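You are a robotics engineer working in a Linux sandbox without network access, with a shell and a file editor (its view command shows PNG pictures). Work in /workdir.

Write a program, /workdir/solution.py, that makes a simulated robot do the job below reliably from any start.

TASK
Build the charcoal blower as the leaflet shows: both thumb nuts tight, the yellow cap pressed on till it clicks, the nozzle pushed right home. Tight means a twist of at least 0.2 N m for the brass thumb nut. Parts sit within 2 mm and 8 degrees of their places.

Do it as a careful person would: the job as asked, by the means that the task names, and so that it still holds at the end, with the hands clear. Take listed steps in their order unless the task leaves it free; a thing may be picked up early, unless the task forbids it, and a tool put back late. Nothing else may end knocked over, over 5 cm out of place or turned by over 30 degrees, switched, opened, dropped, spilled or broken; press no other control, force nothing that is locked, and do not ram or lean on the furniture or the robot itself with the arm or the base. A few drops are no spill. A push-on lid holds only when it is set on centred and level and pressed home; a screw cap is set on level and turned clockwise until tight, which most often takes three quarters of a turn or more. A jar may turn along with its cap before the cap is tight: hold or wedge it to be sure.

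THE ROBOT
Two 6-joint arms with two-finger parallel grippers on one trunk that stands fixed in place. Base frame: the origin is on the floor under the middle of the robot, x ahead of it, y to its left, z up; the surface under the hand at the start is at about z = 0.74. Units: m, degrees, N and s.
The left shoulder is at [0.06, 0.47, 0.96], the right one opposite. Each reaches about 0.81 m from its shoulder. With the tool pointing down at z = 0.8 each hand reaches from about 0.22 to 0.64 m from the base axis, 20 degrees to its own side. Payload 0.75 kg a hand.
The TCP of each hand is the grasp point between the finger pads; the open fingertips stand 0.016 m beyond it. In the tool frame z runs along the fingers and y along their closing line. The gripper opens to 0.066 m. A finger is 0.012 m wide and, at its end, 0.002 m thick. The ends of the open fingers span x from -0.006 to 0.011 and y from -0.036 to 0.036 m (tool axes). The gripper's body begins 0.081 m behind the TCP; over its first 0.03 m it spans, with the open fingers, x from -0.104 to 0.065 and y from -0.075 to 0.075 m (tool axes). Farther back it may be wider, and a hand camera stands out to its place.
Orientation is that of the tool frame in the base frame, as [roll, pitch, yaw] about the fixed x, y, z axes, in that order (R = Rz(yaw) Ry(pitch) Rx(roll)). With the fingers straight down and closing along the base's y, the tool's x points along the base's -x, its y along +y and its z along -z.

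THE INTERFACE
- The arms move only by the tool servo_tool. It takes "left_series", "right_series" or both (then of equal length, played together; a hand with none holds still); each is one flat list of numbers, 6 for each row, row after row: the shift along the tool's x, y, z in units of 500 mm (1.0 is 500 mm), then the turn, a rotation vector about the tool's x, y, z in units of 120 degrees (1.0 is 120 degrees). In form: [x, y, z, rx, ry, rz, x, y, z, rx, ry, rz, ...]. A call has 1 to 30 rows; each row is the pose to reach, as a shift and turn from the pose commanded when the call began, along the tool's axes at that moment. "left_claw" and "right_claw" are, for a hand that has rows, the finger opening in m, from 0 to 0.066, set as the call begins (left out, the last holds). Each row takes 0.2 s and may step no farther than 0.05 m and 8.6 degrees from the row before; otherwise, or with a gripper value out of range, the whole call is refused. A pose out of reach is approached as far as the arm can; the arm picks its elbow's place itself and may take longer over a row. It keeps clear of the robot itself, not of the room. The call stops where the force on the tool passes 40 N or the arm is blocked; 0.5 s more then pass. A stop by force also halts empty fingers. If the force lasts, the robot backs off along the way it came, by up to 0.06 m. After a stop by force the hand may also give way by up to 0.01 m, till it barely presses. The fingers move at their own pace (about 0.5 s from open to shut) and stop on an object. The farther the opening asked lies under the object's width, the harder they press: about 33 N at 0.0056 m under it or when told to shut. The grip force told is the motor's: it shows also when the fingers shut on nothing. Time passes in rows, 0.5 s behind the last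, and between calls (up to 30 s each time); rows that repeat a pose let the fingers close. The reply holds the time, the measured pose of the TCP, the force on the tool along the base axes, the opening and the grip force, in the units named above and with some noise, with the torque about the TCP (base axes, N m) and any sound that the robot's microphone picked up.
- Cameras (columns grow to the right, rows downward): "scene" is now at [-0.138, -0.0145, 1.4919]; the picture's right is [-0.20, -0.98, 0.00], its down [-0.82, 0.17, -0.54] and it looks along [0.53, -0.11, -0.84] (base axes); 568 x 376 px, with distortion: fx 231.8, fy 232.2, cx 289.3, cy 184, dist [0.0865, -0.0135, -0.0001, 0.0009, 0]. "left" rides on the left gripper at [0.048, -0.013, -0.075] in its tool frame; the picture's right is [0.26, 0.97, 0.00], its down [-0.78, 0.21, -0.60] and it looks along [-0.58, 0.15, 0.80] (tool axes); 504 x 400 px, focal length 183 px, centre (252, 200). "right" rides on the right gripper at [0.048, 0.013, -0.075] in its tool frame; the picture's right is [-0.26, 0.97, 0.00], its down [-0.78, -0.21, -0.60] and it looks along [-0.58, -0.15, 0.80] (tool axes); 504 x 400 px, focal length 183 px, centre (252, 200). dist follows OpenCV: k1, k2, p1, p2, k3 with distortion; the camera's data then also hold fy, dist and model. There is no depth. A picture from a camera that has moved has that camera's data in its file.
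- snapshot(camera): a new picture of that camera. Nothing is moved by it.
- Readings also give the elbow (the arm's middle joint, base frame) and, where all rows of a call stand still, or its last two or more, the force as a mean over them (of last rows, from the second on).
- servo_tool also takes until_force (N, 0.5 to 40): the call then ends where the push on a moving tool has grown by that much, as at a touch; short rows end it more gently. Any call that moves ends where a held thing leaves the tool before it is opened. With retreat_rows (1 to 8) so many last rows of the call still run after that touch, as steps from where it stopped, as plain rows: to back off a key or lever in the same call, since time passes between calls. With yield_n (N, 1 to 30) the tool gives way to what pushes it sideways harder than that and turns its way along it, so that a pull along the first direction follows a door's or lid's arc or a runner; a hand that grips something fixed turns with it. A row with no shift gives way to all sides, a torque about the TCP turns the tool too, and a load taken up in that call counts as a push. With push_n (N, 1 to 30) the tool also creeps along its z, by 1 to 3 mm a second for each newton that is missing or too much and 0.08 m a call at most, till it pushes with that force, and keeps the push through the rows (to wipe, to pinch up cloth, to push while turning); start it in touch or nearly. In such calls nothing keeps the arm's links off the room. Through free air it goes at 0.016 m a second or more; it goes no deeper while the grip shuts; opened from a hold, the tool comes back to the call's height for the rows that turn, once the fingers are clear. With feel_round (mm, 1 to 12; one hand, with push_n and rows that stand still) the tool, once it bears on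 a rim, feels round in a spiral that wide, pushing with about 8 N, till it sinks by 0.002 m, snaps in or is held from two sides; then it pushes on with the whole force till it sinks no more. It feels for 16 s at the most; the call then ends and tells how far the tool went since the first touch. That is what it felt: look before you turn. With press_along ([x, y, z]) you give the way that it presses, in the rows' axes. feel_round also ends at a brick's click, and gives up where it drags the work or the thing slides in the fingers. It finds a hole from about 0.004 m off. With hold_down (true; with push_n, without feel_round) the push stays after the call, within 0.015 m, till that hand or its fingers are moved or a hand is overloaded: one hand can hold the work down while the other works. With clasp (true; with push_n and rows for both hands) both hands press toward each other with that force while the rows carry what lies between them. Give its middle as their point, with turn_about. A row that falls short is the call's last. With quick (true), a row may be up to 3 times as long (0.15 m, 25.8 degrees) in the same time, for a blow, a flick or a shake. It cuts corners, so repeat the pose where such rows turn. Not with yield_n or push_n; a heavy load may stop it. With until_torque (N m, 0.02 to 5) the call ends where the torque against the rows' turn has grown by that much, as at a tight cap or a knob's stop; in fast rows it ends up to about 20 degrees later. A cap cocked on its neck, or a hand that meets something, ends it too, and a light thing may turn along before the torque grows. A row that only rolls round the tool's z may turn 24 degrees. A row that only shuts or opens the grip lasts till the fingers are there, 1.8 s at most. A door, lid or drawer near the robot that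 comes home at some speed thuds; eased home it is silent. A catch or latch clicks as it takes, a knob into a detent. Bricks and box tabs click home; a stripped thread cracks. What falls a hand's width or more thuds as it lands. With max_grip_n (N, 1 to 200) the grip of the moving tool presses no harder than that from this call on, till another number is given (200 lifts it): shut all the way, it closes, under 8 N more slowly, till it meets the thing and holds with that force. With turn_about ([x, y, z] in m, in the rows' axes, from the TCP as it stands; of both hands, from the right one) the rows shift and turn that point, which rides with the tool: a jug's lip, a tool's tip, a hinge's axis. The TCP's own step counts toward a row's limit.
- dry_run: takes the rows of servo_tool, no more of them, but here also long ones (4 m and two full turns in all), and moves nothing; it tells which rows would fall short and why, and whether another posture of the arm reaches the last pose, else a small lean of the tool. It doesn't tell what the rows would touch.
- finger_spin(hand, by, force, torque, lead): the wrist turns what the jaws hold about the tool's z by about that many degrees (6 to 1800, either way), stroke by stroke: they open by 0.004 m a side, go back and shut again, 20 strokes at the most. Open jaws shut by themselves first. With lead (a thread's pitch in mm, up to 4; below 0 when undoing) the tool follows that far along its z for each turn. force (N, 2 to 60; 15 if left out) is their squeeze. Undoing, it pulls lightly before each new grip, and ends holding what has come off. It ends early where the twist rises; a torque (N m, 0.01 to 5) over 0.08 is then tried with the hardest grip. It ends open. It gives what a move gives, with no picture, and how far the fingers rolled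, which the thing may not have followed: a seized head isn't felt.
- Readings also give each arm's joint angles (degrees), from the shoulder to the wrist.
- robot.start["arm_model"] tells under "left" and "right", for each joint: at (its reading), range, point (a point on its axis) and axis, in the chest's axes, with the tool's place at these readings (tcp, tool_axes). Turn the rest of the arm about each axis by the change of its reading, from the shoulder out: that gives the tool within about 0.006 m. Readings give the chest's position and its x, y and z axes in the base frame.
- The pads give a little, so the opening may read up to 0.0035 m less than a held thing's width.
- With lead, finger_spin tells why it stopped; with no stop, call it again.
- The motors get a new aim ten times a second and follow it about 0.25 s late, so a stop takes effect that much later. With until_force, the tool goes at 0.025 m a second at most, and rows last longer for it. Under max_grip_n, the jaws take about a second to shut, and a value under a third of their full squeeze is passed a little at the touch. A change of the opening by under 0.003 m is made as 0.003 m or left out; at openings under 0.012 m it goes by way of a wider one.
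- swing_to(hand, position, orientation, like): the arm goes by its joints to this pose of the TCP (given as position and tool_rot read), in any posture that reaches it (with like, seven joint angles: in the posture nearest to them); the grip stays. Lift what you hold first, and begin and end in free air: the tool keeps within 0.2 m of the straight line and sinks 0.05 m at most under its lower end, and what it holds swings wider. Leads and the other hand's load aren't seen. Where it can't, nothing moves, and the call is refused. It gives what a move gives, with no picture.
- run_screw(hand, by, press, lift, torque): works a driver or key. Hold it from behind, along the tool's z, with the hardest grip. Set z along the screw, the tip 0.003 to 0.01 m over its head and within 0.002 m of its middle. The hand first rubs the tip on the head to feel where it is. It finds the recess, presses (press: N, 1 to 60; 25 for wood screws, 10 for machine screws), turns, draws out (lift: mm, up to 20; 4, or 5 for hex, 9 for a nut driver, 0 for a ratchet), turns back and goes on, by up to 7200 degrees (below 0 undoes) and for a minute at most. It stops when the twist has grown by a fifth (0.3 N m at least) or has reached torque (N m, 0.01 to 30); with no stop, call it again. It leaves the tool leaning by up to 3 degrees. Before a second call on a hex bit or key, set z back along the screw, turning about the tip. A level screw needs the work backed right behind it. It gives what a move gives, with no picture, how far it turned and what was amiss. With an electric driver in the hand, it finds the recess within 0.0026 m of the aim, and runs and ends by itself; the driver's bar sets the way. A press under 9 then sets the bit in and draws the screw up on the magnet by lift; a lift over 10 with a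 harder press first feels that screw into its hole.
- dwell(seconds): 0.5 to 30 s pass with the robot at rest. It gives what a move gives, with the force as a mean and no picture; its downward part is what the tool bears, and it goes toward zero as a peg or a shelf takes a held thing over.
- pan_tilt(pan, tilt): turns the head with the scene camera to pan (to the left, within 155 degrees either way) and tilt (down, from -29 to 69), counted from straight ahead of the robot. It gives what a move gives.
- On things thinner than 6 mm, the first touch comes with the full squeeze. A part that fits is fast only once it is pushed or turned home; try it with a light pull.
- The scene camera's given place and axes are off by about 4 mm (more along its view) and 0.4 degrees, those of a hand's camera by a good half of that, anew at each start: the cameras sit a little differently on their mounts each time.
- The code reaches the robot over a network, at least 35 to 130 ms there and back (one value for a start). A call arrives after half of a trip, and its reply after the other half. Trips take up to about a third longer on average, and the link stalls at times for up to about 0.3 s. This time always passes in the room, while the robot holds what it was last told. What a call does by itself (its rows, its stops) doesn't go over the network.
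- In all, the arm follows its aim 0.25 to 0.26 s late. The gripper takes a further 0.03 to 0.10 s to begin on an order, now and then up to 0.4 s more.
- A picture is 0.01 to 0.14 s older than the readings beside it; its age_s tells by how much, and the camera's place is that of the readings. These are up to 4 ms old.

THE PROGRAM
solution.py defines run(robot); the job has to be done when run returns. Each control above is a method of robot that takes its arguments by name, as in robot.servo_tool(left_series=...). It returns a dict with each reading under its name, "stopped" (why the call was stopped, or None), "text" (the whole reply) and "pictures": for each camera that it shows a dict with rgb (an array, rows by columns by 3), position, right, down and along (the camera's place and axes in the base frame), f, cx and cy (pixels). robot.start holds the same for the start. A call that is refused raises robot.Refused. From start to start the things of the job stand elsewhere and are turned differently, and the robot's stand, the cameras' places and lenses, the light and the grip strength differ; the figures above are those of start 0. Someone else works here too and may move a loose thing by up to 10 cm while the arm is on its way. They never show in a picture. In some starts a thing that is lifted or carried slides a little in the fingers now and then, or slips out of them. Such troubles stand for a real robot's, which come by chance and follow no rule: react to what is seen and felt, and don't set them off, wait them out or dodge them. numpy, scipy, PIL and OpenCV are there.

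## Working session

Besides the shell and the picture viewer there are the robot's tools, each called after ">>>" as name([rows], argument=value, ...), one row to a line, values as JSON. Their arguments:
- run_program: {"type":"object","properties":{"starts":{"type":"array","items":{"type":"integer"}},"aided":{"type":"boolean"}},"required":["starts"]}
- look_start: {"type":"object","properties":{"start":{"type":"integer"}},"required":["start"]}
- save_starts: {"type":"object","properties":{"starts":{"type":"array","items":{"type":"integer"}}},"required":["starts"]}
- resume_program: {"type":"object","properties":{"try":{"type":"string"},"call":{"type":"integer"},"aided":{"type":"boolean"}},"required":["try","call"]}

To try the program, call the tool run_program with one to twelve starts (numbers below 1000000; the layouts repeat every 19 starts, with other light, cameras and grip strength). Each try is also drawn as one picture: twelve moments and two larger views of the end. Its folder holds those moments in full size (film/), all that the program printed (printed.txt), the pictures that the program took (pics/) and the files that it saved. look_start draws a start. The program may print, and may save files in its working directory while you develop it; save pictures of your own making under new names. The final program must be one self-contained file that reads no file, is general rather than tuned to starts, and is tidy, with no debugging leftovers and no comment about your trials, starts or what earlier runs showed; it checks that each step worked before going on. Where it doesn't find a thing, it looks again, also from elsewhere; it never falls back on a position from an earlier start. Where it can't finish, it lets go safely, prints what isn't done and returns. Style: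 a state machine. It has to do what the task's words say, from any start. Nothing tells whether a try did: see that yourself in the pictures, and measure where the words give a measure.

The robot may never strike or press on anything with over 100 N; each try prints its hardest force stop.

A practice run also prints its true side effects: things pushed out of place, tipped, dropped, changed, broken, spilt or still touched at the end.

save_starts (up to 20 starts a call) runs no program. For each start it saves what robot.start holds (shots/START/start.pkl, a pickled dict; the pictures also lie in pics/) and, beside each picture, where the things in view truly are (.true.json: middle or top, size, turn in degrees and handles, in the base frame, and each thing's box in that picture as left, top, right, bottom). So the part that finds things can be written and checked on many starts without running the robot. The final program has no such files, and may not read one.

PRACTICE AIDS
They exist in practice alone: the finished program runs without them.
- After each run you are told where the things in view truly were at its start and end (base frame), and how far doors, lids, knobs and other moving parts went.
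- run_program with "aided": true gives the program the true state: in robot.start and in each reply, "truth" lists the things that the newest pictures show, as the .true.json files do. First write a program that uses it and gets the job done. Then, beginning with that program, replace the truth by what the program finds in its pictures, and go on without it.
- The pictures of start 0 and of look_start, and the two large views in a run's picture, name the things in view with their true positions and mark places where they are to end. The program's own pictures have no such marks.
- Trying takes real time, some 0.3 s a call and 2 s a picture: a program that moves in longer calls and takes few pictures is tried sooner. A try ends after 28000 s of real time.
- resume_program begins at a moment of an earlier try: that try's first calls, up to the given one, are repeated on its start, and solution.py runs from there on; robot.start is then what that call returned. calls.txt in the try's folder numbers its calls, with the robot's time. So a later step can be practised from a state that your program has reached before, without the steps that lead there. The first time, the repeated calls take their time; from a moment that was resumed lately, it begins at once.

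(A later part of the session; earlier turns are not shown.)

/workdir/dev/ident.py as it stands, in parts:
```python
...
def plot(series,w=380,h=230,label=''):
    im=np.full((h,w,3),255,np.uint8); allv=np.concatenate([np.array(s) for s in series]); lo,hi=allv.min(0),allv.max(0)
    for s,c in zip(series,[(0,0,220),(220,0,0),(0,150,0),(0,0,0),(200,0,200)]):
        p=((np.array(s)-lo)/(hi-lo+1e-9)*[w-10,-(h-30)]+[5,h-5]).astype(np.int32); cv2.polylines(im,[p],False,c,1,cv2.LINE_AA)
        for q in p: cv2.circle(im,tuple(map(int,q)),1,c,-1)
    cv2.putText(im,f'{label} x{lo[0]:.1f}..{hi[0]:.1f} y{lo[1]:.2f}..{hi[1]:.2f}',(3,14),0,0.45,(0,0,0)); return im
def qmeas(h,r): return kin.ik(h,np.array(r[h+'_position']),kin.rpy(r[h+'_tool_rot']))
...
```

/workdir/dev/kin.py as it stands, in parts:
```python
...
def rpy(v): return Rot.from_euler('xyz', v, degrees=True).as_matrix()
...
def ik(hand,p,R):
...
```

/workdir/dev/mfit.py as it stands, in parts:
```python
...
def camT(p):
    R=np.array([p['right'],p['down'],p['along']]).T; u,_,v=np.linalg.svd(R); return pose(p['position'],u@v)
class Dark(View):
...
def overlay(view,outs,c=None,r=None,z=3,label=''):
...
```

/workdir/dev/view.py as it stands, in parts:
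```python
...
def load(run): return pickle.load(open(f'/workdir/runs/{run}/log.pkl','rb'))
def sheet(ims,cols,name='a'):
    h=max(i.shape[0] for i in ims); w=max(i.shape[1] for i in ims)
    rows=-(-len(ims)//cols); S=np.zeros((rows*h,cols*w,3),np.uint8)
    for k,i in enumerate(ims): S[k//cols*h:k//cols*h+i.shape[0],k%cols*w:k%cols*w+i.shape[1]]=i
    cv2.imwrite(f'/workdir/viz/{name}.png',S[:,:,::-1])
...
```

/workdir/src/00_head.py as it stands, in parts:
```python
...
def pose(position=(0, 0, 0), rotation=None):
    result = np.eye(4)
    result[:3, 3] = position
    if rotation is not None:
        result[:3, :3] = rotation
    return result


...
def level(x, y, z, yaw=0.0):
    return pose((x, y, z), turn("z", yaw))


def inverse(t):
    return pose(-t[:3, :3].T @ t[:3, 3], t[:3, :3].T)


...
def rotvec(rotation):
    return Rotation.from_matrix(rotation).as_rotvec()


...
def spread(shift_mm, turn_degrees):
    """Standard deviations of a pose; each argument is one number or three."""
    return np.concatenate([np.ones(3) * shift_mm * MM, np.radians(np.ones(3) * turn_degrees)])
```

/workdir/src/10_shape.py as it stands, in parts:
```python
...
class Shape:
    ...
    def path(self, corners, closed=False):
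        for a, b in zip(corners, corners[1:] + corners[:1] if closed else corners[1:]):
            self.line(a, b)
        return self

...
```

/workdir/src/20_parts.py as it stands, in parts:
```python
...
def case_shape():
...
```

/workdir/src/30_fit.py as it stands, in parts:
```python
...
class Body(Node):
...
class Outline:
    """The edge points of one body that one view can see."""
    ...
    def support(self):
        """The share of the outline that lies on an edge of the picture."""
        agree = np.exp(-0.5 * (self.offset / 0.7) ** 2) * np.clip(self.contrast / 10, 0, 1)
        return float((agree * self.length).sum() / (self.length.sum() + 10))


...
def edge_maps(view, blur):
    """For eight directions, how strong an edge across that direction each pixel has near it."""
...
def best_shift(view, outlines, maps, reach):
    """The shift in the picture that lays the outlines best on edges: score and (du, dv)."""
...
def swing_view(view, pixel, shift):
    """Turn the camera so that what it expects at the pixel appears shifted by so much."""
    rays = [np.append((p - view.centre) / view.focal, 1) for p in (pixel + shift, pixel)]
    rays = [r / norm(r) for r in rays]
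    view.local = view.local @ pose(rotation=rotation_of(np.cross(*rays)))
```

```bash
cd /workdir && cat src/20_parts.py src/30_fit.py dev/kin.py dev/arm0.py
```

```text
# ---------------------------------------------------------------- the kit
# Each part's frame has its origin in the middle of its underside, z up. The case's x points
# from its pin to its foot, and its outlet lies along -y.

STUDS = (polar(72, 145.1), polar(72, -59.15))
SHORT_AXLE, TALL_AXLE = polar(34.15, 89.9), polar(35.5, 23.35)


def add_pin(shape, x, y, radius, foot, top):
    shape.tube(x, y, radius, foot, top - 1, edges="side").ring(x, y, top, radius - 0.9)


def case_shape():
    shape = Shape().tube(0, 0, 60, 0, 39.6, bore=55).tube(0, 0, 55, 0, 4.8, edges="top")
    add_pin(shape, 0, 0, 3.5, 4.8, 59.5)
    for x, y in STUDS:
        shape.tube(x, y, 12.95, 0, 39.8).tube(x, y, 2.9, 39.8, 55.9, edges="top side")
    shape.box((78.6, 85.9), (-51.5, 51.5), (0, 38.5))
    neck = [(55.5, -22), (78.6, -22), (78.6, 22), (55.5, 22)]
    outlet = [(-57, -20), (-57, -84.8), (-23.3, -84.8), (-23.3, -52)]
    shape.path([(*p, 32.2) for p in neck]).hull([(*p, z) for p in neck for z in (0, 32.2)])
    shape.path([(*p, 0) for p in outlet]).path([(*p, 39) for p in outlet])
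    for p in outlet[1:3]:
        shape.line((*p, 0), (*p, 39))
    shape.hull([(*p, z) for p in outlet for z in (0, 39)])
    return shape.box((-55.1, -25), (-110.1, -84.8), (4.5, 34.5))

# ---------------------------------------------------------------- fitting shapes to pictures

class Node:
    """Something with an uncertain pose, given in its parent's frame (or the room's)."""

    def __init__(self, local, sigma, parent=None):
        self.parent = parent
        self.expect(local, sigma)

    def expect(self, local, sigma):
        self.local, self.prior, self.sigma = local.copy(), local.copy(), sigma

    @property
    def world(self):
        return self.local if self.parent is None else self.parent.world @ self.local

    def chain(self):
        return [self] + (self.parent.chain() if self.parent else [])


class Body(Node):
    def __init__(self, shape, local, sigma, parent=None, swell=0.5 * MM):
        super().__init__(local, sigma, parent)
        self.shape, self.swell = shape, swell


class View(Node):
    """A picture with the camera's pose, and bodies that only stand in its way."""

    def __init__(self, picture, local, sigma, parent=None):
        super().__init__(local, sigma, parent)
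        self.rgb = np.asarray(picture["rgb"])
        self.focal = float(picture["f"])
        self.centre = np.array([picture["cx"], picture["cy"]]) - 0.5
        self.size = np.array(self.rgb.shape[1::-1])
        self.tones = cv2.GaussianBlur(255 * (self.rgb.astype(np.float32) / 255) ** 0.8, (0, 0), 0.6)
        self.screens = []

    def project(self, points):
        seen = apply(inverse(self.world), points)
        return self.centre + self.focal * seen[..., :2] / np.maximum(seen[..., 2:], 1e-3)

    def ray(self, pixels):
        flat = (np.asarray(pixels, float) - self.centre) / self.focal
        return np.concatenate([flat, np.ones(flat.shape[:-1] + (1,))], -1) @ self.world[:3, :3].T

    def on_plane(self, pixels, height):
        ray, eye = self.ray(pixels), self.world[:3, 3]
        return eye + ray * (height - eye[2]) / np.minimum(ray[..., 2:], -1e-6)

    def sample(self, pixels, image=None):
        pixels = pixels.astype(np.float32)
        return cv2.remap(self.tones if image is None else image, pixels[..., 0], pixels[..., 1],
                         cv2.INTER_CUBIC, borderMode=cv2.BORDER_REPLICATE)

    def in_sight(self, points, bodies, own=None):
        """Which of these points of the room lie in the picture and behind none of the bodies."""
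        pixels = self.project(points)
        free = (pixels > 3).all(1) & (pixels < self.size - 4).all(1)
        for body in list(bodies) + self.screens:
            into = inverse(body.world)
            swell = -0.15 * MM if body is own else body.swell
            free[free] = ~body.shape.hides(apply(into, points[free]), apply(into, self.world[:3, 3]), swell)
        return free


class Outline:
    """The edge points of one body that one view can see."""

    def __init__(self, view, body, bodies):
        self.view, self.body = view, body
        place = body.world
        points, strokes = body.shape.edges(apply(inverse(place), view.world[:3, 3]))
        ends = [view.project(apply(place, points + s * strokes)) for s in (-0.5, 0.5)]
        along = ends[1] - ends[0]
        length = np.linalg.norm(along, axis=1)
        keep = view.in_sight(apply(place, points), bodies, body) & (length > 0.3)
        self.index = np.flatnonzero(keep)
        self.points, self.length = points[keep], np.minimum(length[keep], 4.0)
        self.along = along[keep] / length[keep, None]
        self.normal = self.along[:, ::-1] * (1, -1)
        self.pixels = (ends[0] + ends[1])[keep] / 2

    def search(self, reach):
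        """Find the picture's edge across each point, within reach pixels."""
        self.found, self.weight = self.pixels, np.zeros(len(self.pixels))
        self.contrast = self.offset = self.weight
        if not len(self.pixels):
            return self
        steps = np.arange(-math.ceil(reach + 1.5), math.ceil(reach + 1.5) + 0.1, 0.5)
        line = self.pixels[:, None] + steps[:, None] * self.normal[:, None]
        sides = [self.view.sample(line + s * self.along[:, None]) for s in (-1.0, 0.0, 1.0)]
        profile = sum(sides) / 3
        across = np.linalg.norm(profile[:, 2:] - profile[:, :-2], axis=2)
        lengthwise = np.linalg.norm(sides[2] - sides[0], axis=2)[:, 1:-1] / 2
        before, here, after = across[:, :-2], across[:, 1:-1], across[:, 2:]
        strength = np.maximum(here - 0.7 * lengthwise[:, 1:-1], 0)
        merit = np.sqrt(strength) * np.exp(-0.5 * (steps[2:-2] / (0.7 * reach)) ** 2)
        merit *= (here >= before) & (here > after) & (np.abs(steps[2:-2]) <= reach)
        pick = np.arange(len(merit)), merit.argmax(1)
        bend = np.minimum(before[pick] - 2 * here[pick] + after[pick], -1e-6)
        self.offset = steps[2:-2][pick[1]] + np.clip(0.25 * (before[pick] - after[pick]) / bend, -0.5, 0.5)
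        self.contrast = strength[pick] * (merit[pick] > 0)
        self.found = self.pixels + self.offset[:, None] * self.normal
        self.weight = self.length / 3 * self.contrast ** 2 / (self.contrast ** 2 + 12.0 ** 2)
        return self

    def misses(self):
        return ((self.view.project(apply(self.body.world, self.points)) - self.found) * self.normal).sum(1)

    def jacobian(self, slots):
        """How the misses change with the twists of the nodes that have a slot."""
        points, camera = apply(self.body.world, self.points), self.view.world
        seen = apply(inverse(camera), points)
        slope = np.c_[self.normal, -(self.normal * seen[:, :2]).sum(1) / seen[:, 2]]
        slope = (slope * self.view.focal / seen[:, 2:]) @ camera[:3, :3].T
        rows = np.zeros((len(points), 6 * len(slots)))
        for sign, start in ((1, self.body), (-1, self.view)):
            for node in start.chain():
                if node in slots:
                    own, k = slope @ node.world[:3, :3], 6 * slots[node]
                    rows[:, k:k + 6] += sign * np.c_[own, np.cross(apply(inverse(node.world), points), own)]
        return rows

    def support(self):
        """The share of the outline that lies on an edge of the picture."""
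        agree = np.exp(-0.5 * (self.offset / 0.7) ** 2) * np.clip(self.contrast / 10, 0, 1)
        return float((agree * self.length).sum() / (self.length.sum() + 10))


def fit(views, bodies, reaches=(5, 3, 2, 1.5), others=()):
    """Move cameras and bodies till the bodies' edges lie on those of the pictures.

    The other bodies only hide. Returns the outlines that were matched last, by (view, body).
    """
    nodes = {n: None for start in list(views) + list(bodies) for n in start.chain() if n.sigma is not None}
    slots = {node: k for k, node in enumerate(nodes)}
    stiffness = np.concatenate([node.sigma for node in nodes]) ** -2.0
    everything = list(bodies) + list(others)
    for reach in reaches:
        outlines = [Outline(v, b, everything).search(reach) for v in views for b in bodies]
        for width in (1.0, 0.6, 0.4):
            matrix = np.diag(stiffness)
            pull = -stiffness * np.concatenate([twist_between(n.prior, n.local) for n in nodes])
            for outline in outlines:
                if len(outline.points):
                    misses, rows = outline.misses(), outline.jacobian(slots)
                    scale = width * reach * 0.8
                    weight = outline.weight / (1 + (misses / scale) ** 2) ** 2 / (0.5 * reach) ** 2
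                    matrix += rows.T @ (rows * weight[:, None])
                    pull -= rows.T @ (misses * weight)
            covariance = np.linalg.inv(matrix)
            step = covariance @ pull
            for node, k in slots.items():
                node.local = moved_by(node.local, step[6 * k:6 * k + 6])
                node.error = np.sqrt(np.diag(covariance)[6 * k:6 * k + 6])
    return {(v, b): Outline(v, b, everything).search(1.5) for v in views for b in bodies}


def edge_maps(view, blur):
    """For eight directions, how strong an edge across that direction each pixel has near it."""
    dx, dy = (cv2.Sobel(view.tones, cv2.CV_32F, *order, scale=1 / 8) for order in ((1, 0), (0, 1)))
    maps = []
    for k in range(8):
        cos, sin = polar(1, 22.5 * k)
        across, along = (np.linalg.norm(a * dx + b * dy, axis=2) for a, b in ((cos, sin), (-sin, cos)))
        strength = np.maximum(across - 1.5 * along, 0)
        strength = strength ** 2 / (strength ** 2 + 10.0 ** 2)
        maps.append(cv2.GaussianBlur(strength, (0, 0), blur))
    return maps


def best_shift(view, outlines, maps, reach):
    """The shift in the picture that lays the outlines best on edges: score and (du, dv)."""
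    total, length = np.zeros((2 * reach + 1, 2 * reach + 1), np.float32), 10.0
    padded = [np.pad(m, reach) for m in maps]
    for outline in outlines:
        bins = np.round(np.degrees(np.arctan2(outline.normal[:, 1], outline.normal[:, 0])) / 22.5).astype(int) % 8
        for (u, v), k, share in zip(np.round(outline.pixels).astype(int), bins, outline.length):
            total += np.float32(share) * padded[k][v:v + 2 * reach + 1, u:u + 2 * reach + 1]
        length += outline.length.sum()
    v, u = np.unravel_index(total.argmax(), total.shape)
    return float(total[v, u] / length), np.array([u - reach, v - reach], float)


def swing_view(view, pixel, shift):
    """Turn the camera so that what it expects at the pixel appears shifted by so much."""
    rays = [np.append((p - view.centre) / view.focal, 1) for p in (pixel + shift, pixel)]
    rays = [r / norm(r) for r in rays]
    view.local = view.local @ pose(rotation=rotation_of(np.cross(*rays)))

import numpy as np, cv2, pickle, time, math
from scipy.spatial.transform import Rotation as Rot
def rpy(v): return Rot.from_euler('xyz', v, degrees=True).as_matrix()
def torpy(R): return Rot.from_matrix(R).as_euler('xyz', degrees=True).tolist()
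DOWN=np.diag([-1.,1,-1])
def Rz(a): return Rot.from_euler('z',a,degrees=True).as_matrix()
def Ry(a): return Rot.from_euler('y',a,degrees=True).as_matrix()
def Rx(a): return Rot.from_euler('x',a,degrees=True).as_matrix()
SH={'left':np.array([0.06,0.47,0.96]),'right':np.array([0.06,-0.47,0.96])}
def ik(hand,p,R):
    w=np.asarray(p)-0.2*R[:,2]-SH[hand]
    head=math.degrees(math.atan2(w[1],w[0])); r=math.hypot(w[0],w[1]); d=math.hypot(r,w[2])
    a=math.hypot(0.3,0.06); b=0.3
    if d>a+b-1e-4 or d<0.1: return None
    e=math.degrees(math.acos((d*d-a*a-b*b)/(2*a*b)))
    al=math.degrees(math.acos((a*a+d*d-b*b)/(2*a*d)))
    q2=math.degrees(math.atan2(r,w[2]))-al-11.31
    q4=e+11.31
    F=Rz(head)@Ry(q2+q4-90)
    M=F.T@R@np.array([[0,0,-1.],[0,1,0],[1,0,0]]).T.T
    z=F.T@R[:,2]
    q6=math.degrees(math.acos(np.clip(z[0],-1,1)))
    q5=math.degrees(math.atan2(z[1],-z[2]))
    G=F@Rx(q5)@Ry(q6)
    y=G.T@R[:,1]
    q7=math.degrees(math.atan2(y[2],y[1]))
    s=1 if hand=='right' else -1
    return np.array([s*head,q2,0,q4,s*q5,q6,s*q7])
def ok(q,m=3):
    return q is not None and q[1]<70-m and q[3]>11.31+3*m and abs(q[4])<120 and q[5]<126-m and abs(q[6])<175-m
CAM={'left':np.array([0.048,-0.013,-0.075]),'right':np.array([0.048,0.013,-0.075])}
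def fk(hand,q):
    s=1 if hand=='right' else -1
    B=Rz(s*q[0]); U=B@Ry(q[1]); F=B@Ry(q[1]+q[3]-90)
    w=SH[hand]+U@[0.06,0,0.3]+F@[0.3,0,0]
    R=F@Rx(s*q[4])@Ry(q[5])@Rx(s*q[6])@np.array([[0,0,1.],[0,1,0],[-1,0,0]])
    return w+0.2*R[:,2],R
class Arm:
    def __init__(s,robot,hand):
        s.r=robot; s.h=hand; s.last=robot.start; s.log=[]
    def swing(s,p,R):
        s.last=s.r.swing_to(hand=s.h,position=list(map(float,p)),orientation=torpy(R)); s.p=np.array(p,float); s.R=R
    def rows(s,path):
        out=[]
        for p,R in path:
            out+=list(s.R.T@(p-s.p)/0.5)+list(Rot.from_matrix(s.R.T@R).as_rotvec(degrees=True)/120)
        return [float(v) for v in out]
    def line(s,a,b,step=0.04,turn=8):
        rv=Rot.from_matrix(a[1].T@b[1]).as_rotvec(degrees=True)
        n=max(1,math.ceil(np.linalg.norm(b[0]-a[0])/step),math.ceil(np.linalg.norm(rv)/turn))
        return [(a[0]+(b[0]-a[0])*k/n,a[1]@Rot.from_rotvec(rv*k/n,degrees=True).as_matrix()) for k in range(1,n+1)]
    def jline(s,a,b):
        qa,qb=ik(s.h,*a),ik(s.h,*b)
        if qa is None or qb is None: return s.line(a,b)
        for n in range(1,200):
            path=[a]+[fk(s.h,qa+(qb-qa)*k/n) for k in range(1,n+1)]
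            if all(np.linalg.norm(u[0]-v[0])<0.045 and Rot.from_matrix(u[1].T@v[1]).magnitude()<math.radians(8.3) for u,v in zip(path,path[1:])): break
        zmin=min(a[0][2],b[0][2])
        return [(np.array([p[0],p[1],max(p[2],zmin)]),R) for p,R in path[1:]]
    def go(s,*poses,claw=None,step=0.04,**kw):
        path=[];a=(s.p,s.R)
        for p,R in poses:
            b=(np.array(p,float),R); path+=(s.line(a,b,step) if np.linalg.norm(a[0]-b[0])<0.15 and np.allclose(a[1],b[1]) else s.jline(a,b)); a=b
        while path:
            ch,path=path[:30],path[30:]
            args={s.h+'_series':s.rows(ch)}
            if claw is not None: args[s.h+'_claw']=claw
            s.last=s.r.servo_tool(**args,**kw); s.p,s.R=ch[-1]
            if 'short' in s.last['text'] or 'reach' in s.last['text']: print('SHORT',s.last['text'])
            if s.last['stopped']: print('STOP',s.last['stopped']); break
        return s.last
    @property
    def pos(s): return np.array(s.last[s.h+'_position'])
    @property
    def rot(s): return rpy(s.last[s.h+'_tool_rot'])
    def snap(s,tag=''):
        s.r.dwell(seconds=0.5)
        r=s.r.snapshot(camera=s.h)
        s.log.append(dict(tag=tag,hand=s.h,pic=r['pictures'][s.h],read=s.last,truth=r.get('truth'),cmd=(s.p,s.R)))
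        return r
def viewpose(hand,T,R,d,uv=(252,115)):
    sg=1 if hand=='left' else -1
    C=np.array([[0.256*sg,0.9667,0],[-0.7755,0.2057*sg,-0.597],[-0.577,0.1526*sg,0.8023]]).T
    ray=R@C@np.array([(uv[0]-252)/183.4,(uv[1]-200)/183.4,1]); ray/=np.linalg.norm(ray)
    return np.array(T)-d*ray-R@CAM[hand]
def lowest(p,R):
    pts=np.array([[x,y,z] for x,y,z in [(0,0.036,0.016),(0,-0.036,0.016)]+[(a,b,-0.081) for a in(-0.104,0.065) for b in (-0.075,0.075)]])
    return (p+pts@R.T)[:,2].min()
```

```bash
cd /workdir && cat dev/mfit.py dev/m_parts.py dev/view.py dev/ident.py dev/ba.py; cat solution.py | tail -50
```

```text
import sys,glob; sys.path.insert(0,'/workdir/dev')
from view import *
for f in ['00_head','10_shape','30_fit']: exec(open(f'/workdir/src/{f}.py').read())
def camT(p):
    R=np.array([p['right'],p['down'],p['along']]).T; u,_,v=np.linalg.svd(R); return pose(p['position'],u@v)
class Dark(View):
    def in_sight(s,points,bodies,own=None):
        f=View.in_sight(s,points,bodies,own)
        px=np.clip(np.round(s.project(points)).astype(int),0,s.size-1)
        return f&(s.mask[px[:,1],px[:,0]]==0)
def fingermask(L,hand):
    m=np.median([l['pic']['rgb'].max(2) for l in L if l['hand']==hand],0)
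    return cv2.dilate((m<75).astype(np.uint8),np.ones((7,7)))
def overlay(view,outs,c=None,r=None,z=3,label=''):
    px=np.vstack([o.pixels for o in outs])
    if c is None: c=(px.min(0)+px.max(0))/2
    if r is None: r=(px.max(0)-px.min(0)).max()/2+8; z=z/r
    im=np.ascontiguousarray(crop(view.rgb,c,r,z,label))
    for o in outs:
        for p,w,f in zip(o.pixels,o.contrast,o.offset):
            q=((p-c+r)*z*16).round().astype(int)
            cv2.circle(im,tuple(map(int,q)),16,(0,255,0) if w>6 and abs(f)<0.7 else (255,0,255),-1,cv2.LINE_AA,4)
    return im
def paramfit(views,body,make,par,sig,rounds=6,reach=(3,2,2,1.5,1.5,1.5,1.5,1.5,1.5,1.5)):
    names=[n for n in par if sig.get(n,2)>0]; p0=dict(par); par=dict(par)
    for rd in range(rounds):
        body.shape=make(par); rc=reach[rd]
        outs=[Outline(v,body,[body]).search(rc) for v in views]
        n=len(names); H=np.zeros((n+6*len(views),)*2); g=np.zeros(len(H))
        alts=[]
        for nm in names:
            q=dict(par); q[nm]+=1e-4; alts.append(make(q))
        for k,(v,o) in enumerate(zip(views,outs)):
            eye=apply(inverse(body.world),v.world[:3,3]); r=o.misses(); J=np.zeros((len(r),len(H)))
            J[:,n+6*k:n+6*k+6]=o.jacobian({v:0}); base=v.project(apply(body.world,o.points))
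            for j,a in enumerate(alts):
                P=a.edges(eye)[0]
                if len(P)!=len(body.shape.edges(eye)[0]): continue
                J[:,j]=((v.project(apply(body.world,P[o.index]))-base)*o.normal).sum(1)/1e-4
            w=o.weight/(1+(r/(0.45*rc))**2)**2/0.5**2
            H+=J.T@(J*w[:,None]); g-=J.T@(r*w)
            s=slice(n+6*k,n+6*k+6); H[s,s]+=np.diag(v.sigma**-2.); g[s]-=v.sigma**-2.*twist_between(v.prior,v.local)
        for j,nm in enumerate(names): H[j,j]+=sig.get(nm,2)**-2.; g[j]-=(par[nm]-p0[nm])*sig.get(nm,2)**-2.
        C=np.linalg.inv(H); d=C@g
        for j,nm in enumerate(names): par[nm]+=d[j]
        for k,v in enumerate(views): v.local=moved_by(v.local,d[n+6*k:n+6*k+6])
    body.shape=make(par)
    print(', '.join(f'{nm}={par[nm]:.2f}({C[j,j]**.5:.2f})' for j,nm in enumerate(names)))
    outs=[Outline(v,body,[body]).search(1.5) for v in views]
    print('support',np.round([o.support() for o in outs],2),'rms',np.sqrt(np.average(np.concatenate([o.offset**2 for o in outs]),weights=np.concatenate([o.weight for o in outs]))).round(3))
    return par,outs
def getviews(L,tag,body,reach=25,idx=None):
    views=[]; masks={h:fingermask(L,h) for h in('left','right')}
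    for i,l in enumerate(L):
        if l['tag'].split('_')[0]!=tag or (idx and i not in idx): continue
        v=Dark(l['pic'],camT(l['pic']),spread(8,2)); v.mask=masks[l['hand']]; v.i=i
        o=Outline(v,body,[body]); sc,sh=best_shift(v,[o],edge_maps(v,1.5),reach); swing_view(v,o.pixels.mean(0),sh)
        fit([v],[body],(6,4,3,3)); views.append(v)
    return views
from mfit import *
L=load('006_start4')
def plate(p):
    s=Shape(); s.tube(0,0,p['r'],0,p['t'],p['hole'],edges='top bore')
    for a in(p['aA'],p['aB']): s.tube(*polar(p['rs'],a),p['er'],0,p['et'],p['eh'],edges='top bore')
    x,y=polar(p['r1'],p['a1']); s.tube(x,y,p['c1r'],p['t'],p['c1'],edges='top side'); s.tube(x,y,p['p1r'],p['c1'],p['p1']-1,edges='side').ring(x,y,p['p1'],p['t1'])
    x,y=polar(p['r2'],p['a2']); s.tube(x,y,p['c2r'],p['t'],p['c2'],edges='top side'); s.tube(x,y,p['p2r'],p['c2'],p['p2']-1,edges='side').ring(x,y,p['p2'],p['t2'])
    return s
def fan(p):
    s=Shape(); s.tube(0,0,p['r'],0,p['t'])
    for k in range(10):
        R=turn('z',p['ph']+36*k); pl=[R@(x,y,0) for x,y in[(p['v0'],-p['vw']),(p['v1'],-p['vw']),(p['v1'],p['vw']),(p['v0'],p['vw'])]]
        s.loft([(x,y,p['t']) for x,y,_ in pl],[(x,y,p['vh']) for x,y,_ in pl])
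    s.tube(0,0,p['hr'],p['t'],p['g0'],edges='side'); s.gear(10,p['root'],p['tip'],p['g0'],p['top'],p['rw'],p['tw'],p['bore'],p['gph'])
    return s
def gearsides(s,n,tip,z0,z1,ph):
    for k in range(n):
        x,y=polar(tip,ph+360*k/n); s.line((x,y,z0),(x,y,z1))
def red(p,n=28):
    s=Shape(); s.gear(n,p['root'],p['tip'],0,p['t'],p['rw'],p['tw'],0,p['ph']); s.gear(n,p['root'],p['tip'],-0.01,0,p['rw'],p['tw'],0,p['ph'])
    R=turn('z',p['sph']); pl=[R@(x*p['sq'],y*p['sq'],0) for x,y in[(-1,-1),(1,-1),(1,1),(-1,1)]]
    s.loft([(x,y,p['t']) for x,y,_ in pl],[(x,y,p['top']) for x,y,_ in pl]); s.ring(0,0,p['top'],p['bore']); return s
def cream(p,n=24):
    s=Shape(); s.gear(n,p['root'],p['tip'],0,p['t'],p['rw'],p['tw'],0,p['ph']); s.gear(n,p['root'],p['tip'],-0.01,0,p['rw'],p['tw'],0,p['ph'])
    s.gear(10,p['root2'],p['tip2'],p['t'],p['top'],p['rw2'],p['tw2'],p['bore'],p['ph2']); return s
def crank(p):
    s=Shape(); s.tube(0,0,p['r'],0,p['h']); q=p['sq']
    s.path([(-q,-q,p['h']),(q,-q,p['h']),(q,q,p['h']),(-q,q,p['h'])],True)
    s.box((12,p['L']),(-p['w'],p['w']),(0,p['t'])); s.tube(p['L'],0,p['w'],0,p['t'],edges='foot'); s.tube(p['L'],0,p['hr'],p['h0'],p['h1'],edges='side'); s.tube(p['L'],0,p['tr'],p['h1'],p['top'],edges='top'); return s
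def nozzle(p):
    s=Shape(); sec=lambda x,w,a,b:[(x,-w,a),(x,w,a),(x,w,b),(x,-w,b)]
    s.loft(sec(0,p['w'],0,p['h']),sec(p['l1'],p['w'],0,p['h'])); s.loft(sec(p['l1'],p['w'],0,p['h']),sec(p['l2'],p['w2'],p['z0'],p['z1']))
    s.path(sec(0,p['wi'],p['zi0'],p['zi1']),True); return s
def nut(p): return Shape().tube(0,0,p['r'],p['z0'],p['top'],p['bore'])
def cap(p): return Shape().tube(0,0,p['r'],0,p['z1'],edges='foot side').tube(0,0,p['r2'],p['z1'],p['top'],edges='top')
def bush(p): return Shape().tube(0,0,p['r'],0,p['top'],p['bore'])
def at(x,y,yaw,off=(0,0)):
    T=level(x,y,0.74,yaw); return T@pose((-off[0]*MM,-off[1]*MM,0))
S=dict(
plate=(plate,at(0.565,0.286,84,(-6,-7.5)),dict(r=60,t=3,hole=17,aA=145,aB=-59.3,rs=72,er=13,e0=0,et=3.5,eh=3.5,r1=34.3,a1=89.4,c1r=6.3,c1=5.5,p1r=3.7,p1=27.5,r2=35.5,a2=23.2,c2r=6.3,c2=17,p2r=3.7,p2=49.5,t1=2.9,t2=2.9),dict(t=0.001,rs=0.005,aA=0.005,a1=5,a2=5,c2=4,p1=4)),
fan=(fan,at(0.314,0.143,163),dict(r=50,t=2,ph=0,v0=11,v1=50,vw=1,vh=18,hr=7.5,g0=30,root=7.5,tip=12,top=42,rw=3.2,tw=1.2,bore=3.8,gph=0),dict(r=0.01,ph=10,gph=10,vh=4)),
red=(red,at(0.397,-0.271,-152),dict(root=25.5,tip=30,t=10,rw=3.5,tw=1.3,ph=0,sph=0,sq=8,top=21,bore=3.8),dict(tip=0.01,ph=5,sph=5)),
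cream=(cream,at(0.583,-0.361,-1),dict(root=21.5,tip=25.8,t=9,rw=3.5,tw=1.3,ph=7.5,ph2=18,root2=7.5,tip2=12,rw2=3.2,tw2=1.2,top=21,bore=3.8),dict(top=0.2,tip=0.2,ph=5,ph2=5)),
crank=(crank,at(0.631,-0.213,99,(24.5,0)),dict(r=15.5,h=10,sq=8.5,L=56,w=7,t=5,hr=8,h0=8,h1=38,tr=5,top=43),dict(r=0.1,top=0.2)),
nozzle=(nozzle,at(0.52,-0.268,-144,(44,0)),dict(w=17.5,h=35,l1=52,l2=88,w2=22,z0=11,z1=25,wi=15.5,zi0=2,zi1=33),dict(h=0.2,l2=0.01,l1=5,z0=5,z1=5)),
nut=(nut,at(0.515,0.119,0),dict(r=12.3,z0=4,top=15,bore=3),dict(top=0.2,r=0.2)),
cap=(cap,at(0.462,-0.055,0),dict(r=11,z1=14,r2=10.3,top=15),dict(r=0.01)),
bush=(bush,at(0.46,-0.002,0),dict(r=8,top=10,bore=3.8),dict(r=0.01)))
ims=[]
for name in sys.argv[1:]:
    make,T,par,sig=S[name]; print('==',name)
    if 0:
        for n in range(20,32):
            b=Body(make(par,n),T,None); l=[l for l in L if l['tag']==name+'_0_0_0'][0]; v=View(l['pic'],camT(l['pic']),spread(8,2)); m=edge_maps(v,0.7); best=[]
            for ph in np.arange(0,360/n,2):
                for sc in(0.96,0.98,1,1.02,1.04):
                    b.shape=Shape().gear(n,par['root']*sc,par['tip']*sc,0,par['t'],3.5,1.3,0,ph); best.append((round(best_shift(v,[Outline(v,b,[b])],m,12)[0],2),float(ph),sc))
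            print(n,max(best),end='; ')
        print()
    body=Body(make(par),T,None); views=getviews(L,name,body,18)
    par,outs=paramfit(views,body,make,par,sig,rounds=8)
    med=np.median([o.support() for o in outs]); views=[v for v in views]
    for v in views: fit([v],[body],(4,3,2))
    views=[v for v,o in zip(views,outs) if o.support()>0.8*med]
    par,outs=paramfit(views,body,make,par,sig,rounds=8)
    pickle.dump([(v.i,inverse(body.world)@v.world) for v in views],open(f'cams_{name}.pkl','wb'))
    ims+=[overlay(views[k],[outs[k]],z=190,label=name+str(views[k].i)) for k in (0,1,len(views)//2,-1)]
sheet(ims,4)
import pickle,cv2,numpy as np,sys
def load(run): return pickle.load(open(f'/workdir/runs/{run}/log.pkl','rb'))
def sheet(ims,cols,name='a'):
    h=max(i.shape[0] for i in ims); w=max(i.shape[1] for i in ims)
    rows=-(-len(ims)//cols); S=np.zeros((rows*h,cols*w,3),np.uint8)
    for k,i in enumerate(ims): S[k//cols*h:k//cols*h+i.shape[0],k%cols*w:k%cols*w+i.shape[1]]=i
    cv2.imwrite(f'/workdir/viz/{name}.png',S[:,:,::-1])
def crop(rgb,c,r,z,label='',gamma=0.75):
    M=np.array([[z,0,(r-c[0])*z],[0,z,(r-c[1])*z]],float)
    o=cv2.warpAffine(rgb,M,(int(2*r*z),int(2*r*z)),flags=cv2.INTER_CUBIC)
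    o=(255*(o/255.)**gamma).astype(np.uint8)
    cv2.putText(o,label,(3,14),0,0.5,(255,255,255),1)
    return o
from mfit import *
exec(open('/workdir/src/20_parts.py').read())
import kin
def plot(series,w=380,h=230,label=''):
    im=np.full((h,w,3),255,np.uint8); allv=np.concatenate([np.array(s) for s in series]); lo,hi=allv.min(0),allv.max(0)
    for s,c in zip(series,[(0,0,220),(220,0,0),(0,150,0),(0,0,0),(200,0,200)]):
        p=((np.array(s)-lo)/(hi-lo+1e-9)*[w-10,-(h-30)]+[5,h-5]).astype(np.int32); cv2.polylines(im,[p],False,c,1,cv2.LINE_AA)
        for q in p: cv2.circle(im,tuple(map(int,q)),1,c,-1)
    cv2.putText(im,f'{label} x{lo[0]:.1f}..{hi[0]:.1f} y{lo[1]:.2f}..{hi[1]:.2f}',(3,14),0,0.45,(0,0,0)); return im
def qmeas(h,r): return kin.ik(h,np.array(r[h+'_position']),kin.rpy(r[h+'_tool_rot']))
if __name__=='__main__':
    ims=[]; ims2=[]
    for run in ['008_start0','008_start2','008_start6']:
        D=load(run); print(run)
        for h in('right','left'):
            for k in range(5):
                d=[x for x in D if x['h']==h and x['k']==k]
                if not d: continue
                c=np.array([x['q'] for x in d]); q=np.array([qmeas(h,x['read']) for x in d]); o=[]
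                for j in(0,1,3,4,5,6):
                    e=(q-c)[1:,j]; m=np.diff(q[:,j]); up=e[(m>0.12)&(np.diff(c[:,j])>0)]; dn=e[(m<-0.12)&(np.diff(c[:,j])<0)]
                    o.append('%5.2f~%.2f(%.2f)'%((np.median(up)+np.median(dn))/2,(np.median(dn)-np.median(up))/2,(np.std(up)+np.std(dn))/2))
                print(h[0],k,*o,c[0][[1,3,5]].round(0))
                if h=='right' and k==1 and run[-1]!='6': ims+=[plot([np.c_[c[:,j],q[:,j]]],label=f'j{j}') for j in(0,1,3,5)]
    sheet(ims,4)
import sys; sys.path.insert(0,'/workdir/dev')
from view import *
from scipy.optimize import least_squares
from scipy.spatial.transform import Rotation as Rot
def camT(p):
    R=np.array([p['right'],p['down'],p['along']]).T; u,_,v=np.linalg.svd(R); return u@v,np.array(p['position'])
def ba(L,obs,init,fixz={},rel=None):
    ids=list(obs); names=sorted({n for o in obs.values() for n in o})
    def unpack(x):
        cams={}
            R,t=camT(L[i]['pic']); cams[i]=(Rot.from_rotvec(x[6*k:6*k+3]).as_matrix()@R,t+x[6*k+3:6*k+6])
        return cams,dict(zip(names,x[6*len(ids):].reshape(-1,3)))
    def res(x):
        cams,P=unpack(x); r=[]
        for i in ids:
            R,t=cams[i]
            for n,uv in obs[i].items():
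                c=R.T@(P[n]-t); r+=[(183.4*c[0]/c[2]+251.5-uv[0])/0.7,(183.4*c[1]/c[2]+199.5-uv[1])/0.7]
        d=x[:6*len(ids)].reshape(-1,6); r+=list((d/[0.06,0.06,0.06,0.01,0.01,0.01]).ravel())
        for n,z in fixz.items(): r.append((P[n][2]-z)/0.0003)
        if rel: r+=list(np.array(rel(P))/0.0003)
        return np.array(r)
    x=np.concatenate([np.zeros(6*len(ids))]+[init]*len(names))
    x=least_squares(res,x).x; s=least_squares(res,x,loss='soft_l1')
    cams,P=unpack(s.x); print('rms',np.sqrt(np.mean(s.fun**2)))
    for k,i in enumerate(ids): print(i,np.degrees(s.x[6*k:6*k+3]).round(1),(s.x[6*k+3:6*k+6]*1000).round(1))
    return cams,P
if __name__=='__main__':
    L=load('006_start4')
    raw={34:((532,0),dict(pt=(789,306),pb=(848,272),At=(983,289),Ab=(995,275),Bt=(674,249),Bb=(694,243),fR=(688,314),fL=(793,437),orim=(908,124),oi=(706,78))),
    35:((1064,0),dict(pt=(1306,271),pb=(1330,286),Bb=(1288,65),At=(1407,438),Ab=(1406,425),fR=(1163,52),oi=(1478,53),oo=(1570,90))),
    36:((0,532),dict(pt=(291,802),pb=(233,736),At=(84,727),Ab=(68,700),Bt=(343,872),Bb=(329,856),fR=(396,813),so=(199,953),si=(238,936))),
    37:((532,532),dict(pt=(790,772),pb=(760,777),Bt=(927,709),Bb=(908,714),At=(680,900),oi=(912,845),oo=(897,905),si=(940,855),so=(930,902),fR=(912,582))),
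    113:((1064,532),dict(pt=(1429,873),pb=(1403,790),Bt=(1232,893),Bb=(1233,866),fR=(1240,941),fL=(1411,972),oi=(1193,663),si=(1077,594),orim=(1474,625))),
    114:((0,1064),dict(pt=(345,1403),pb=(320,1298),Bt=(171,1424),Bb=(170,1392),oi=(132,1250),si=(7,1195),orim=(400,1220),fR=(170,1438),fL=(321,1444))),
    115:((532,1064),dict(pt=(773,1419),pb=(818,1355),Bt=(679,1259),Bb=(702,1246),At=(876,1503),Ab=(883,1483),oi=(851,1196),oo=(965,1213),fR=(626,1250),fL=(690,1413))),
    116:((1064,1064),dict(pt=(1229,1351),pb=(1287,1348),Bt=(1361,1172),Bb=(1371,1194),fL=(1099,1181),si=(1537,1344),oi=(1461,1352),orim=(1339,1463)))}
    obs={i:{n:(112+(x-o[0])/1.9,-20+(y-o[1])/1.9) for n,(x,y) in d.items()} for i,(o,d) in raw.items()}
    rel=lambda P:[*(P['pt']-P['pb'])[:2],*(P['At']-P['Ab'])[:2],*(P['Bt']-P['Bb'])[:2],(P['At']-P['Bt'])[2],(P['Ab']-P['Bb'])[2],(P['fR']-P['fL'])[0],(P['fR']-P['fL'])[2],P['fR'][0]-0.666,P['so'][1]+0.13,P['pt'][2]-0.8]
    cams,P=ba(L,obs,np.array([0.587,-0.045,0.77]),rel=rel)
    print(P['pt'])
    for n,p in P.items(): print(n,((p-[P['pt'][0],P['pt'][1],0.74])*1000).round(1))
    pickle.dump((cams,P),open('dev/case_ba.pkl','wb'))
    def go(s,*poses,claw=None,step=0.04,**kw):
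        path=[];a=(s.p,s.R)
        for p,R in poses:
            b=(np.array(p,float),R); path+=(s.line(a,b,step) if np.linalg.norm(a[0]-b[0])<0.15 and np.allclose(a[1],b[1]) else s.jline(a,b)); a=b
        while path:
            ch,path=path[:30],path[30:]
            args={s.h+'_series':s.rows(ch)}
            if claw is not None: args[s.h+'_claw']=claw
            s.last=s.r.servo_tool(**args,**kw); s.p,s.R=ch[-1]
            if 'short' in s.last['text'] or 'reach' in s.last['text']: print('SHORT',s.last['text'])
            if s.last['stopped']: print('STOP',s.last['stopped']); break
        return s.last
    @property
    def pos(s): return np.array(s.last[s.h+'_position'])
    @property
    def rot(s): return rpy(s.last[s.h+'_tool_rot'])
    def snap(s,tag=''):
        s.r.dwell(seconds=0.5)
        r=s.r.snapshot(camera=s.h)
        s.log.append(dict(tag=tag,hand=s.h,pic=r['pictures'][s.h],read=s.last,truth=r.get('truth'),cmd=(s.p,s.R)))
        return r
def viewpose(hand,T,R,d,uv=(252,115)):
    sg=1 if hand=='left' else -1
    C=np.array([[0.256*sg,0.9667,0],[-0.7755,0.2057*sg,-0.597],[-0.577,0.1526*sg,0.8023]]).T
    ray=R@C@np.array([(uv[0]-252)/183.4,(uv[1]-200)/183.4,1]); ray/=np.linalg.norm(ray)
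    return np.array(T)-d*ray-R@CAM[hand]
def lowest(p,R):
    pts=np.array([[x,y,z] for x,y,z in [(0,0.036,0.016),(0,-0.036,0.016)]+[(a,b,-0.081) for a in(-0.104,0.065) for b in (-0.075,0.075)]])
    return (p+pts@R.T)[:,2].min()
def run(robot):
    A={h:Arm(robot,h) for h in('left','right')}
    home={'left':[0.3,0.4,1.0],'right':[0.3,-0.4,1.0]}
    for h in A: A[h].swing(home[h],DOWN)
    rng=np.random.default_rng(1); data=[]
    for h,sg in(('right',-1),('left',1)):
        a=A[h]
        for k,(x,y,z,tilt) in enumerate([(0.50,0.10,0.88,20),(0.36,0.0,0.86,0),(0.33,0.25,0.86,0),(0.68,0.3,0.85,40),(0.42,0.05,0.86,-10)]):
            y*=sg; head=math.degrees(math.atan2(y-SH[h][1],x-0.06)); R=Rz(head)@Ry(-tilt)@Rz(60 if k==4 else 0)@DOWN
            p=np.array([x,y,z])
            if not ok(ik(h,p,R)): print('no',h,k); continue
            a.go((p,R)); q0=ik(h,p,R); d=np.zeros(7); v=np.ones(7); amp=np.array([1,1.8,0,1.6,1.5,1.2,1.2])
            for n in range(70 if k<2 else 35):
                d=d+v*rng.uniform(0.03,0.3,7)*amp; v=np.where(np.abs(d)>amp*rng.uniform(0.7,1.3,7),-np.sign(d),v)
                P,Q=fk(h,q0+d); a.last=robot.servo_tool(**{h+'_series':a.rows([(P,Q)])}); a.p,a.R=P,Q
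                rec=dict(h=h,k=k,q=q0+d,read={u:w for u,w in a.last.items() if u not in('pictures','text')})
                if k==0 and h=='right' and n<45:
                    rec['read2']={u:w for u,w in robot.dwell(seconds=0.5).items() if u!='text'}; r=robot.snapshot(camera=h); rec['pic']=r['pictures'][h]; rec['truth']=r['truth']
                data.append(rec)
        a.go((home[h],DOWN))
    pickle.dump(data,open('log.pkl','wb'))
```

View /workdir/start0/pics/000_scene.png

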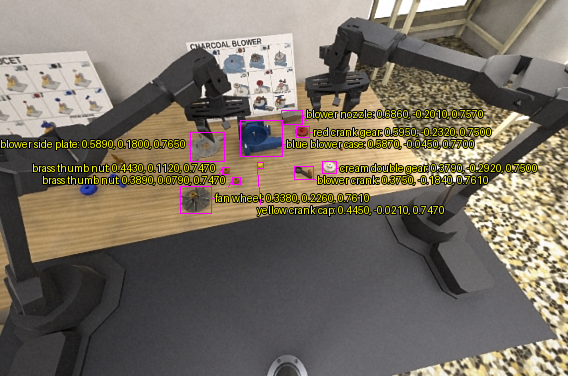

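```bash
cd /workdir && python3 -c "
import json
t=json.load(open('shots/0/pics/000_scene.true.json')) if __import__('os').path.exists('shots/0/pics/000_scene.true.json') else None
print(t)
"; ls shots/0 shots/0/pics pics | head -30
```

```text
{'time_s': 0.0, 'things': [{'name': 'bronze bush', 'centre': [0.462, -0.37, 0.745], 'size': [0.016, 0.016, 0.01], 'yaw': -42.0, 'tilt': 0, 'foot_top_z': [0.74, 0.75]}, {'name': 'fan wheel', 'centre': [0.338, 0.226, 0.761], 'size': [0.1, 0.1, 0.042], 'yaw': 71.0, 'tilt': 0, 'foot_top_z': [0.74, 0.782], 'box': [180, 186, 211, 213]}, {'name': 'blower side plate', 'centre': [0.589, 0.18, 0.765], 'size': [0.135, 0.132, 0.05], 'yaw': -90.0, 'tilt': 0, 'foot_top_z': [0.74, 0.79], 'box': [190, 132, 224, 161]}, {'name': 'cream double gear', 'centre': [0.379, -0.292, 0.75], 'size': [0.051, 0.051, 0.021], 'yaw': 47.0, 'tilt': 0, 'foot_top_z': [0.74, 0.761], 'box': [322, 161, 336, 173]}, {'name': 'red crank gear', 'centre': [0.595, -0.232, 0.75], 'size': [0.06, 0.06, 0.021], 'yaw': -54.0, 'tilt': 0, 'foot_top_z': [0.74, 0.761], 'box': [296, 126, 309, 137]}, {'name': 'blower crank', 'centre': [0.375, -0.184, 0.761], 'size': [0.08, 0.031, 0.043], 'yaw': -137.0, 'tilt': 0, 'foot_top_z': [0.74, 0.783], 'box': [294, 166, 313, 179]}, {'name': 'blower nozzle', 'centre': [0.686, -0.201, 0.757], 'size': [0.088, 0.044, 0.035], 'yaw': -80.0, 'tilt': 0, 'foot_top_z': [0.74, 0.775], 'box': [281, 110, 302, 124]}, {'name': 'brass thumb nut', 'centre': [0.389, 0.079, 0.747], 'size': [0.025, 0.025, 0.015], 'yaw': -101.0, 'tilt': 0, 'foot_top_z': [0.74, 0.755], 'box': [232, 177, 240, 184]}, {'name': 'brass thumb nut', 'centre': [0.443, 0.112, 0.747], 'size': [0.025, 0.025, 0.015], 'yaw': -70.0, 'tilt': 0, 'foot_top_z': [0.74, 0.755], 'box': [222, 167, 229, 174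]}, {'name': 'yellow crank cap', 'centre': [0.445, -0.021, 0.747], 'size': [0.022, 0.022, 0.015], 'yaw': 111.0, 'tilt': 0, 'foot_top_z': [0.74, 0.755], 'box': [257, 162, 263, 168]}, {'name': 'blue blower case', 'centre': [0.587, -0.045, 0.77], 'size': [0.17, 0.158, 0.06], 'yaw': -90.0, 'tilt': 0, 'foot_top_z': [0.74, 0.8], 'box': [240, 120, 282, 156]}]}
pics:

shots/0:
pics
start.pkl

shots/0/pics:
000_left.json
000_left.png
000_left.true.json
000_right.json
000_right.png
000_right.true.json
000_scene.json
000_scene.png
000_scene.true.json
```

```bash
cd /workdir && cat > dev/backlash.py <<'E'
from ident import *
ims=[]
for run in ['008_start0','008_start2','008_start6']:
    D=[x for x in load(run) if 'pic' in x]
    t=[u for u in D[0]['truth'] if 'case' in u['name']][0] if isinstance(D[0]['truth'],list) else [u for u in D[0]['truth']['things'] if 'case' in u['name']][0]
    case=Body(case_shape(),level(t['centre'][0]-0.006,t['centre'][1]+0.025,0.74,t['yaw']+90),None)
    m=np.median([l['pic']['rgb'].max(2) for l in D],0); mask=cv2.dilate((m<45).astype(np.uint8),np.ones((7,7))); mask[:150]=0
    err=np.eye(4); out=[]
    for i,x in enumerate(D):
        v=Dark(x['pic'],camT(x['pic']),spread(8,3)); v.mask=mask
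        if i==0:
            o=Outline(v,case,[case]); sc,sh=best_shift(v,[o],edge_maps(v,1.5),30); swing_view(v,o.pixels.mean(0),sh); fit([v],[case],(8,6,5,4,3))
        else: v.local=v.local@err
        o=fit([v],[case],(4,3,2,1.5,1.5))[v,case]; err=inverse(v.prior)@v.local
        r=x['read2']; T=pose(r['right_position'],kin.rpy(r['right_tool_rot'])); M=inverse(T)@v.prior
        true=v.local@inverse(M); q=qmeas('right',r); qt=kin.ik('right',true[:3,3],true[:3,:3])
        out.append((o.support(),(true[:3,3]-T[:3,3])*1000,np.degrees(rotvec(true[:3,:3]@T[:3,:3].T)),q,qt))
        if i==0: first=overlay(v,[o],z=190)
    print(run,'support',np.mean([o[0] for o in out]).round(2),'dp',np.mean([o[1] for o in out],0).round(1),np.std([o[1] for o in out],0).round(2),'dr',np.mean([o[2] for o in out],0).round(1),np.std([o[2] for o in out],0).round(2))
    q=np.array([o[3] for o in out]); qt=np.array([o[4] for o in out]); print('dq',(qt-q).mean(0).round(2),(qt-q).std(0).round(2))
    dp=np.array([o[1] for o in out]); 
    ims+=[plot([np.c_[q[:,j],(qt-q)[:,j]]],label=f'j{j}') for j in(0,4,6)]+[plot([np.c_[np.arange(len(dp)),dp[:,k]-dp[:,k].mean()] for k in range(3)],label='dp')]
sheet(ims,4)
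E
python3 dev/backlash.py
```

```text
008_start0 support 0.69 dp [-2.9  6.3  7.4] [0.24 0.21 0.29] dr [ 2.1 -1.4 -2.3] [0.12 0.09 0.09]
dq [ 0.8  -1.55  0.    1.85 -0.52 -2.75  3.51] [0.05 0.06 0.   0.18 0.13 0.21 0.13]
008_start2 support 0.85 dp [ 5.6 -6.4 -3.2] [0.24 0.14 0.21] dr [-2.   2.2 -0.2] [0.03 0.03 0.04]
dq [-0.9   2.08  0.   -3.74  0.14  4.67 -0.8 ] [0.02 0.06 0.   0.12 0.07 0.08 0.07]
008_start6 support 0.77 dp [-2.3  3.1 -1.8] [0.14 0.32 0.17] dr [-4.6 -2.1  3.7] [0.06 0.06 0.11]
dq [ 1.83  0.99  0.   -1.61 -5.15  2.08 -0.16] [0.03 0.03 0.   0.06 0.05 0.07 0.07]
```

```bash
cd /workdir && ls runs && python3 - <<'E'
import sys; sys.path.insert(0,'dev')
from view import *
import glob
ims=[]
for s in (0,2,8):
    d=pickle.load(open(f'shots/{s}/start.pkl','rb'))
    ims+=[d['pictures'][h]['rgb'] for h in('left','right')]
L=load('007_start4'); F=[l for l in L if l['tag'].startswith('finger')]
print([(l['tag'],l['hand']) for l in F])
ims+=[F[0]['pic']['rgb'],F[3]['pic']['rgb'],F[6]['pic']['rgb']]
sheet(ims,3)
E
```

```text
002_start1
003_start0
004_start4
005_start4
006_start4
007_start4
008_start0
008_start2
008_start6
[('finger_0.066', 'left'), ('finger_0.055', 'left'), ('finger_0.044', 'left'), ('finger_0.033', 'left'), ('finger_0.022', 'left'), ('finger_0.011', 'left'), ('finger_0.0', 'left'), ('finger_0.066', 'right'), ('finger_0.055', 'right'), ('finger_0.044', 'right'), ('finger_0.033', 'right'), ('finger_0.022', 'right'), ('finger_0.011', 'right'), ('finger_0.0', 'right')]
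```

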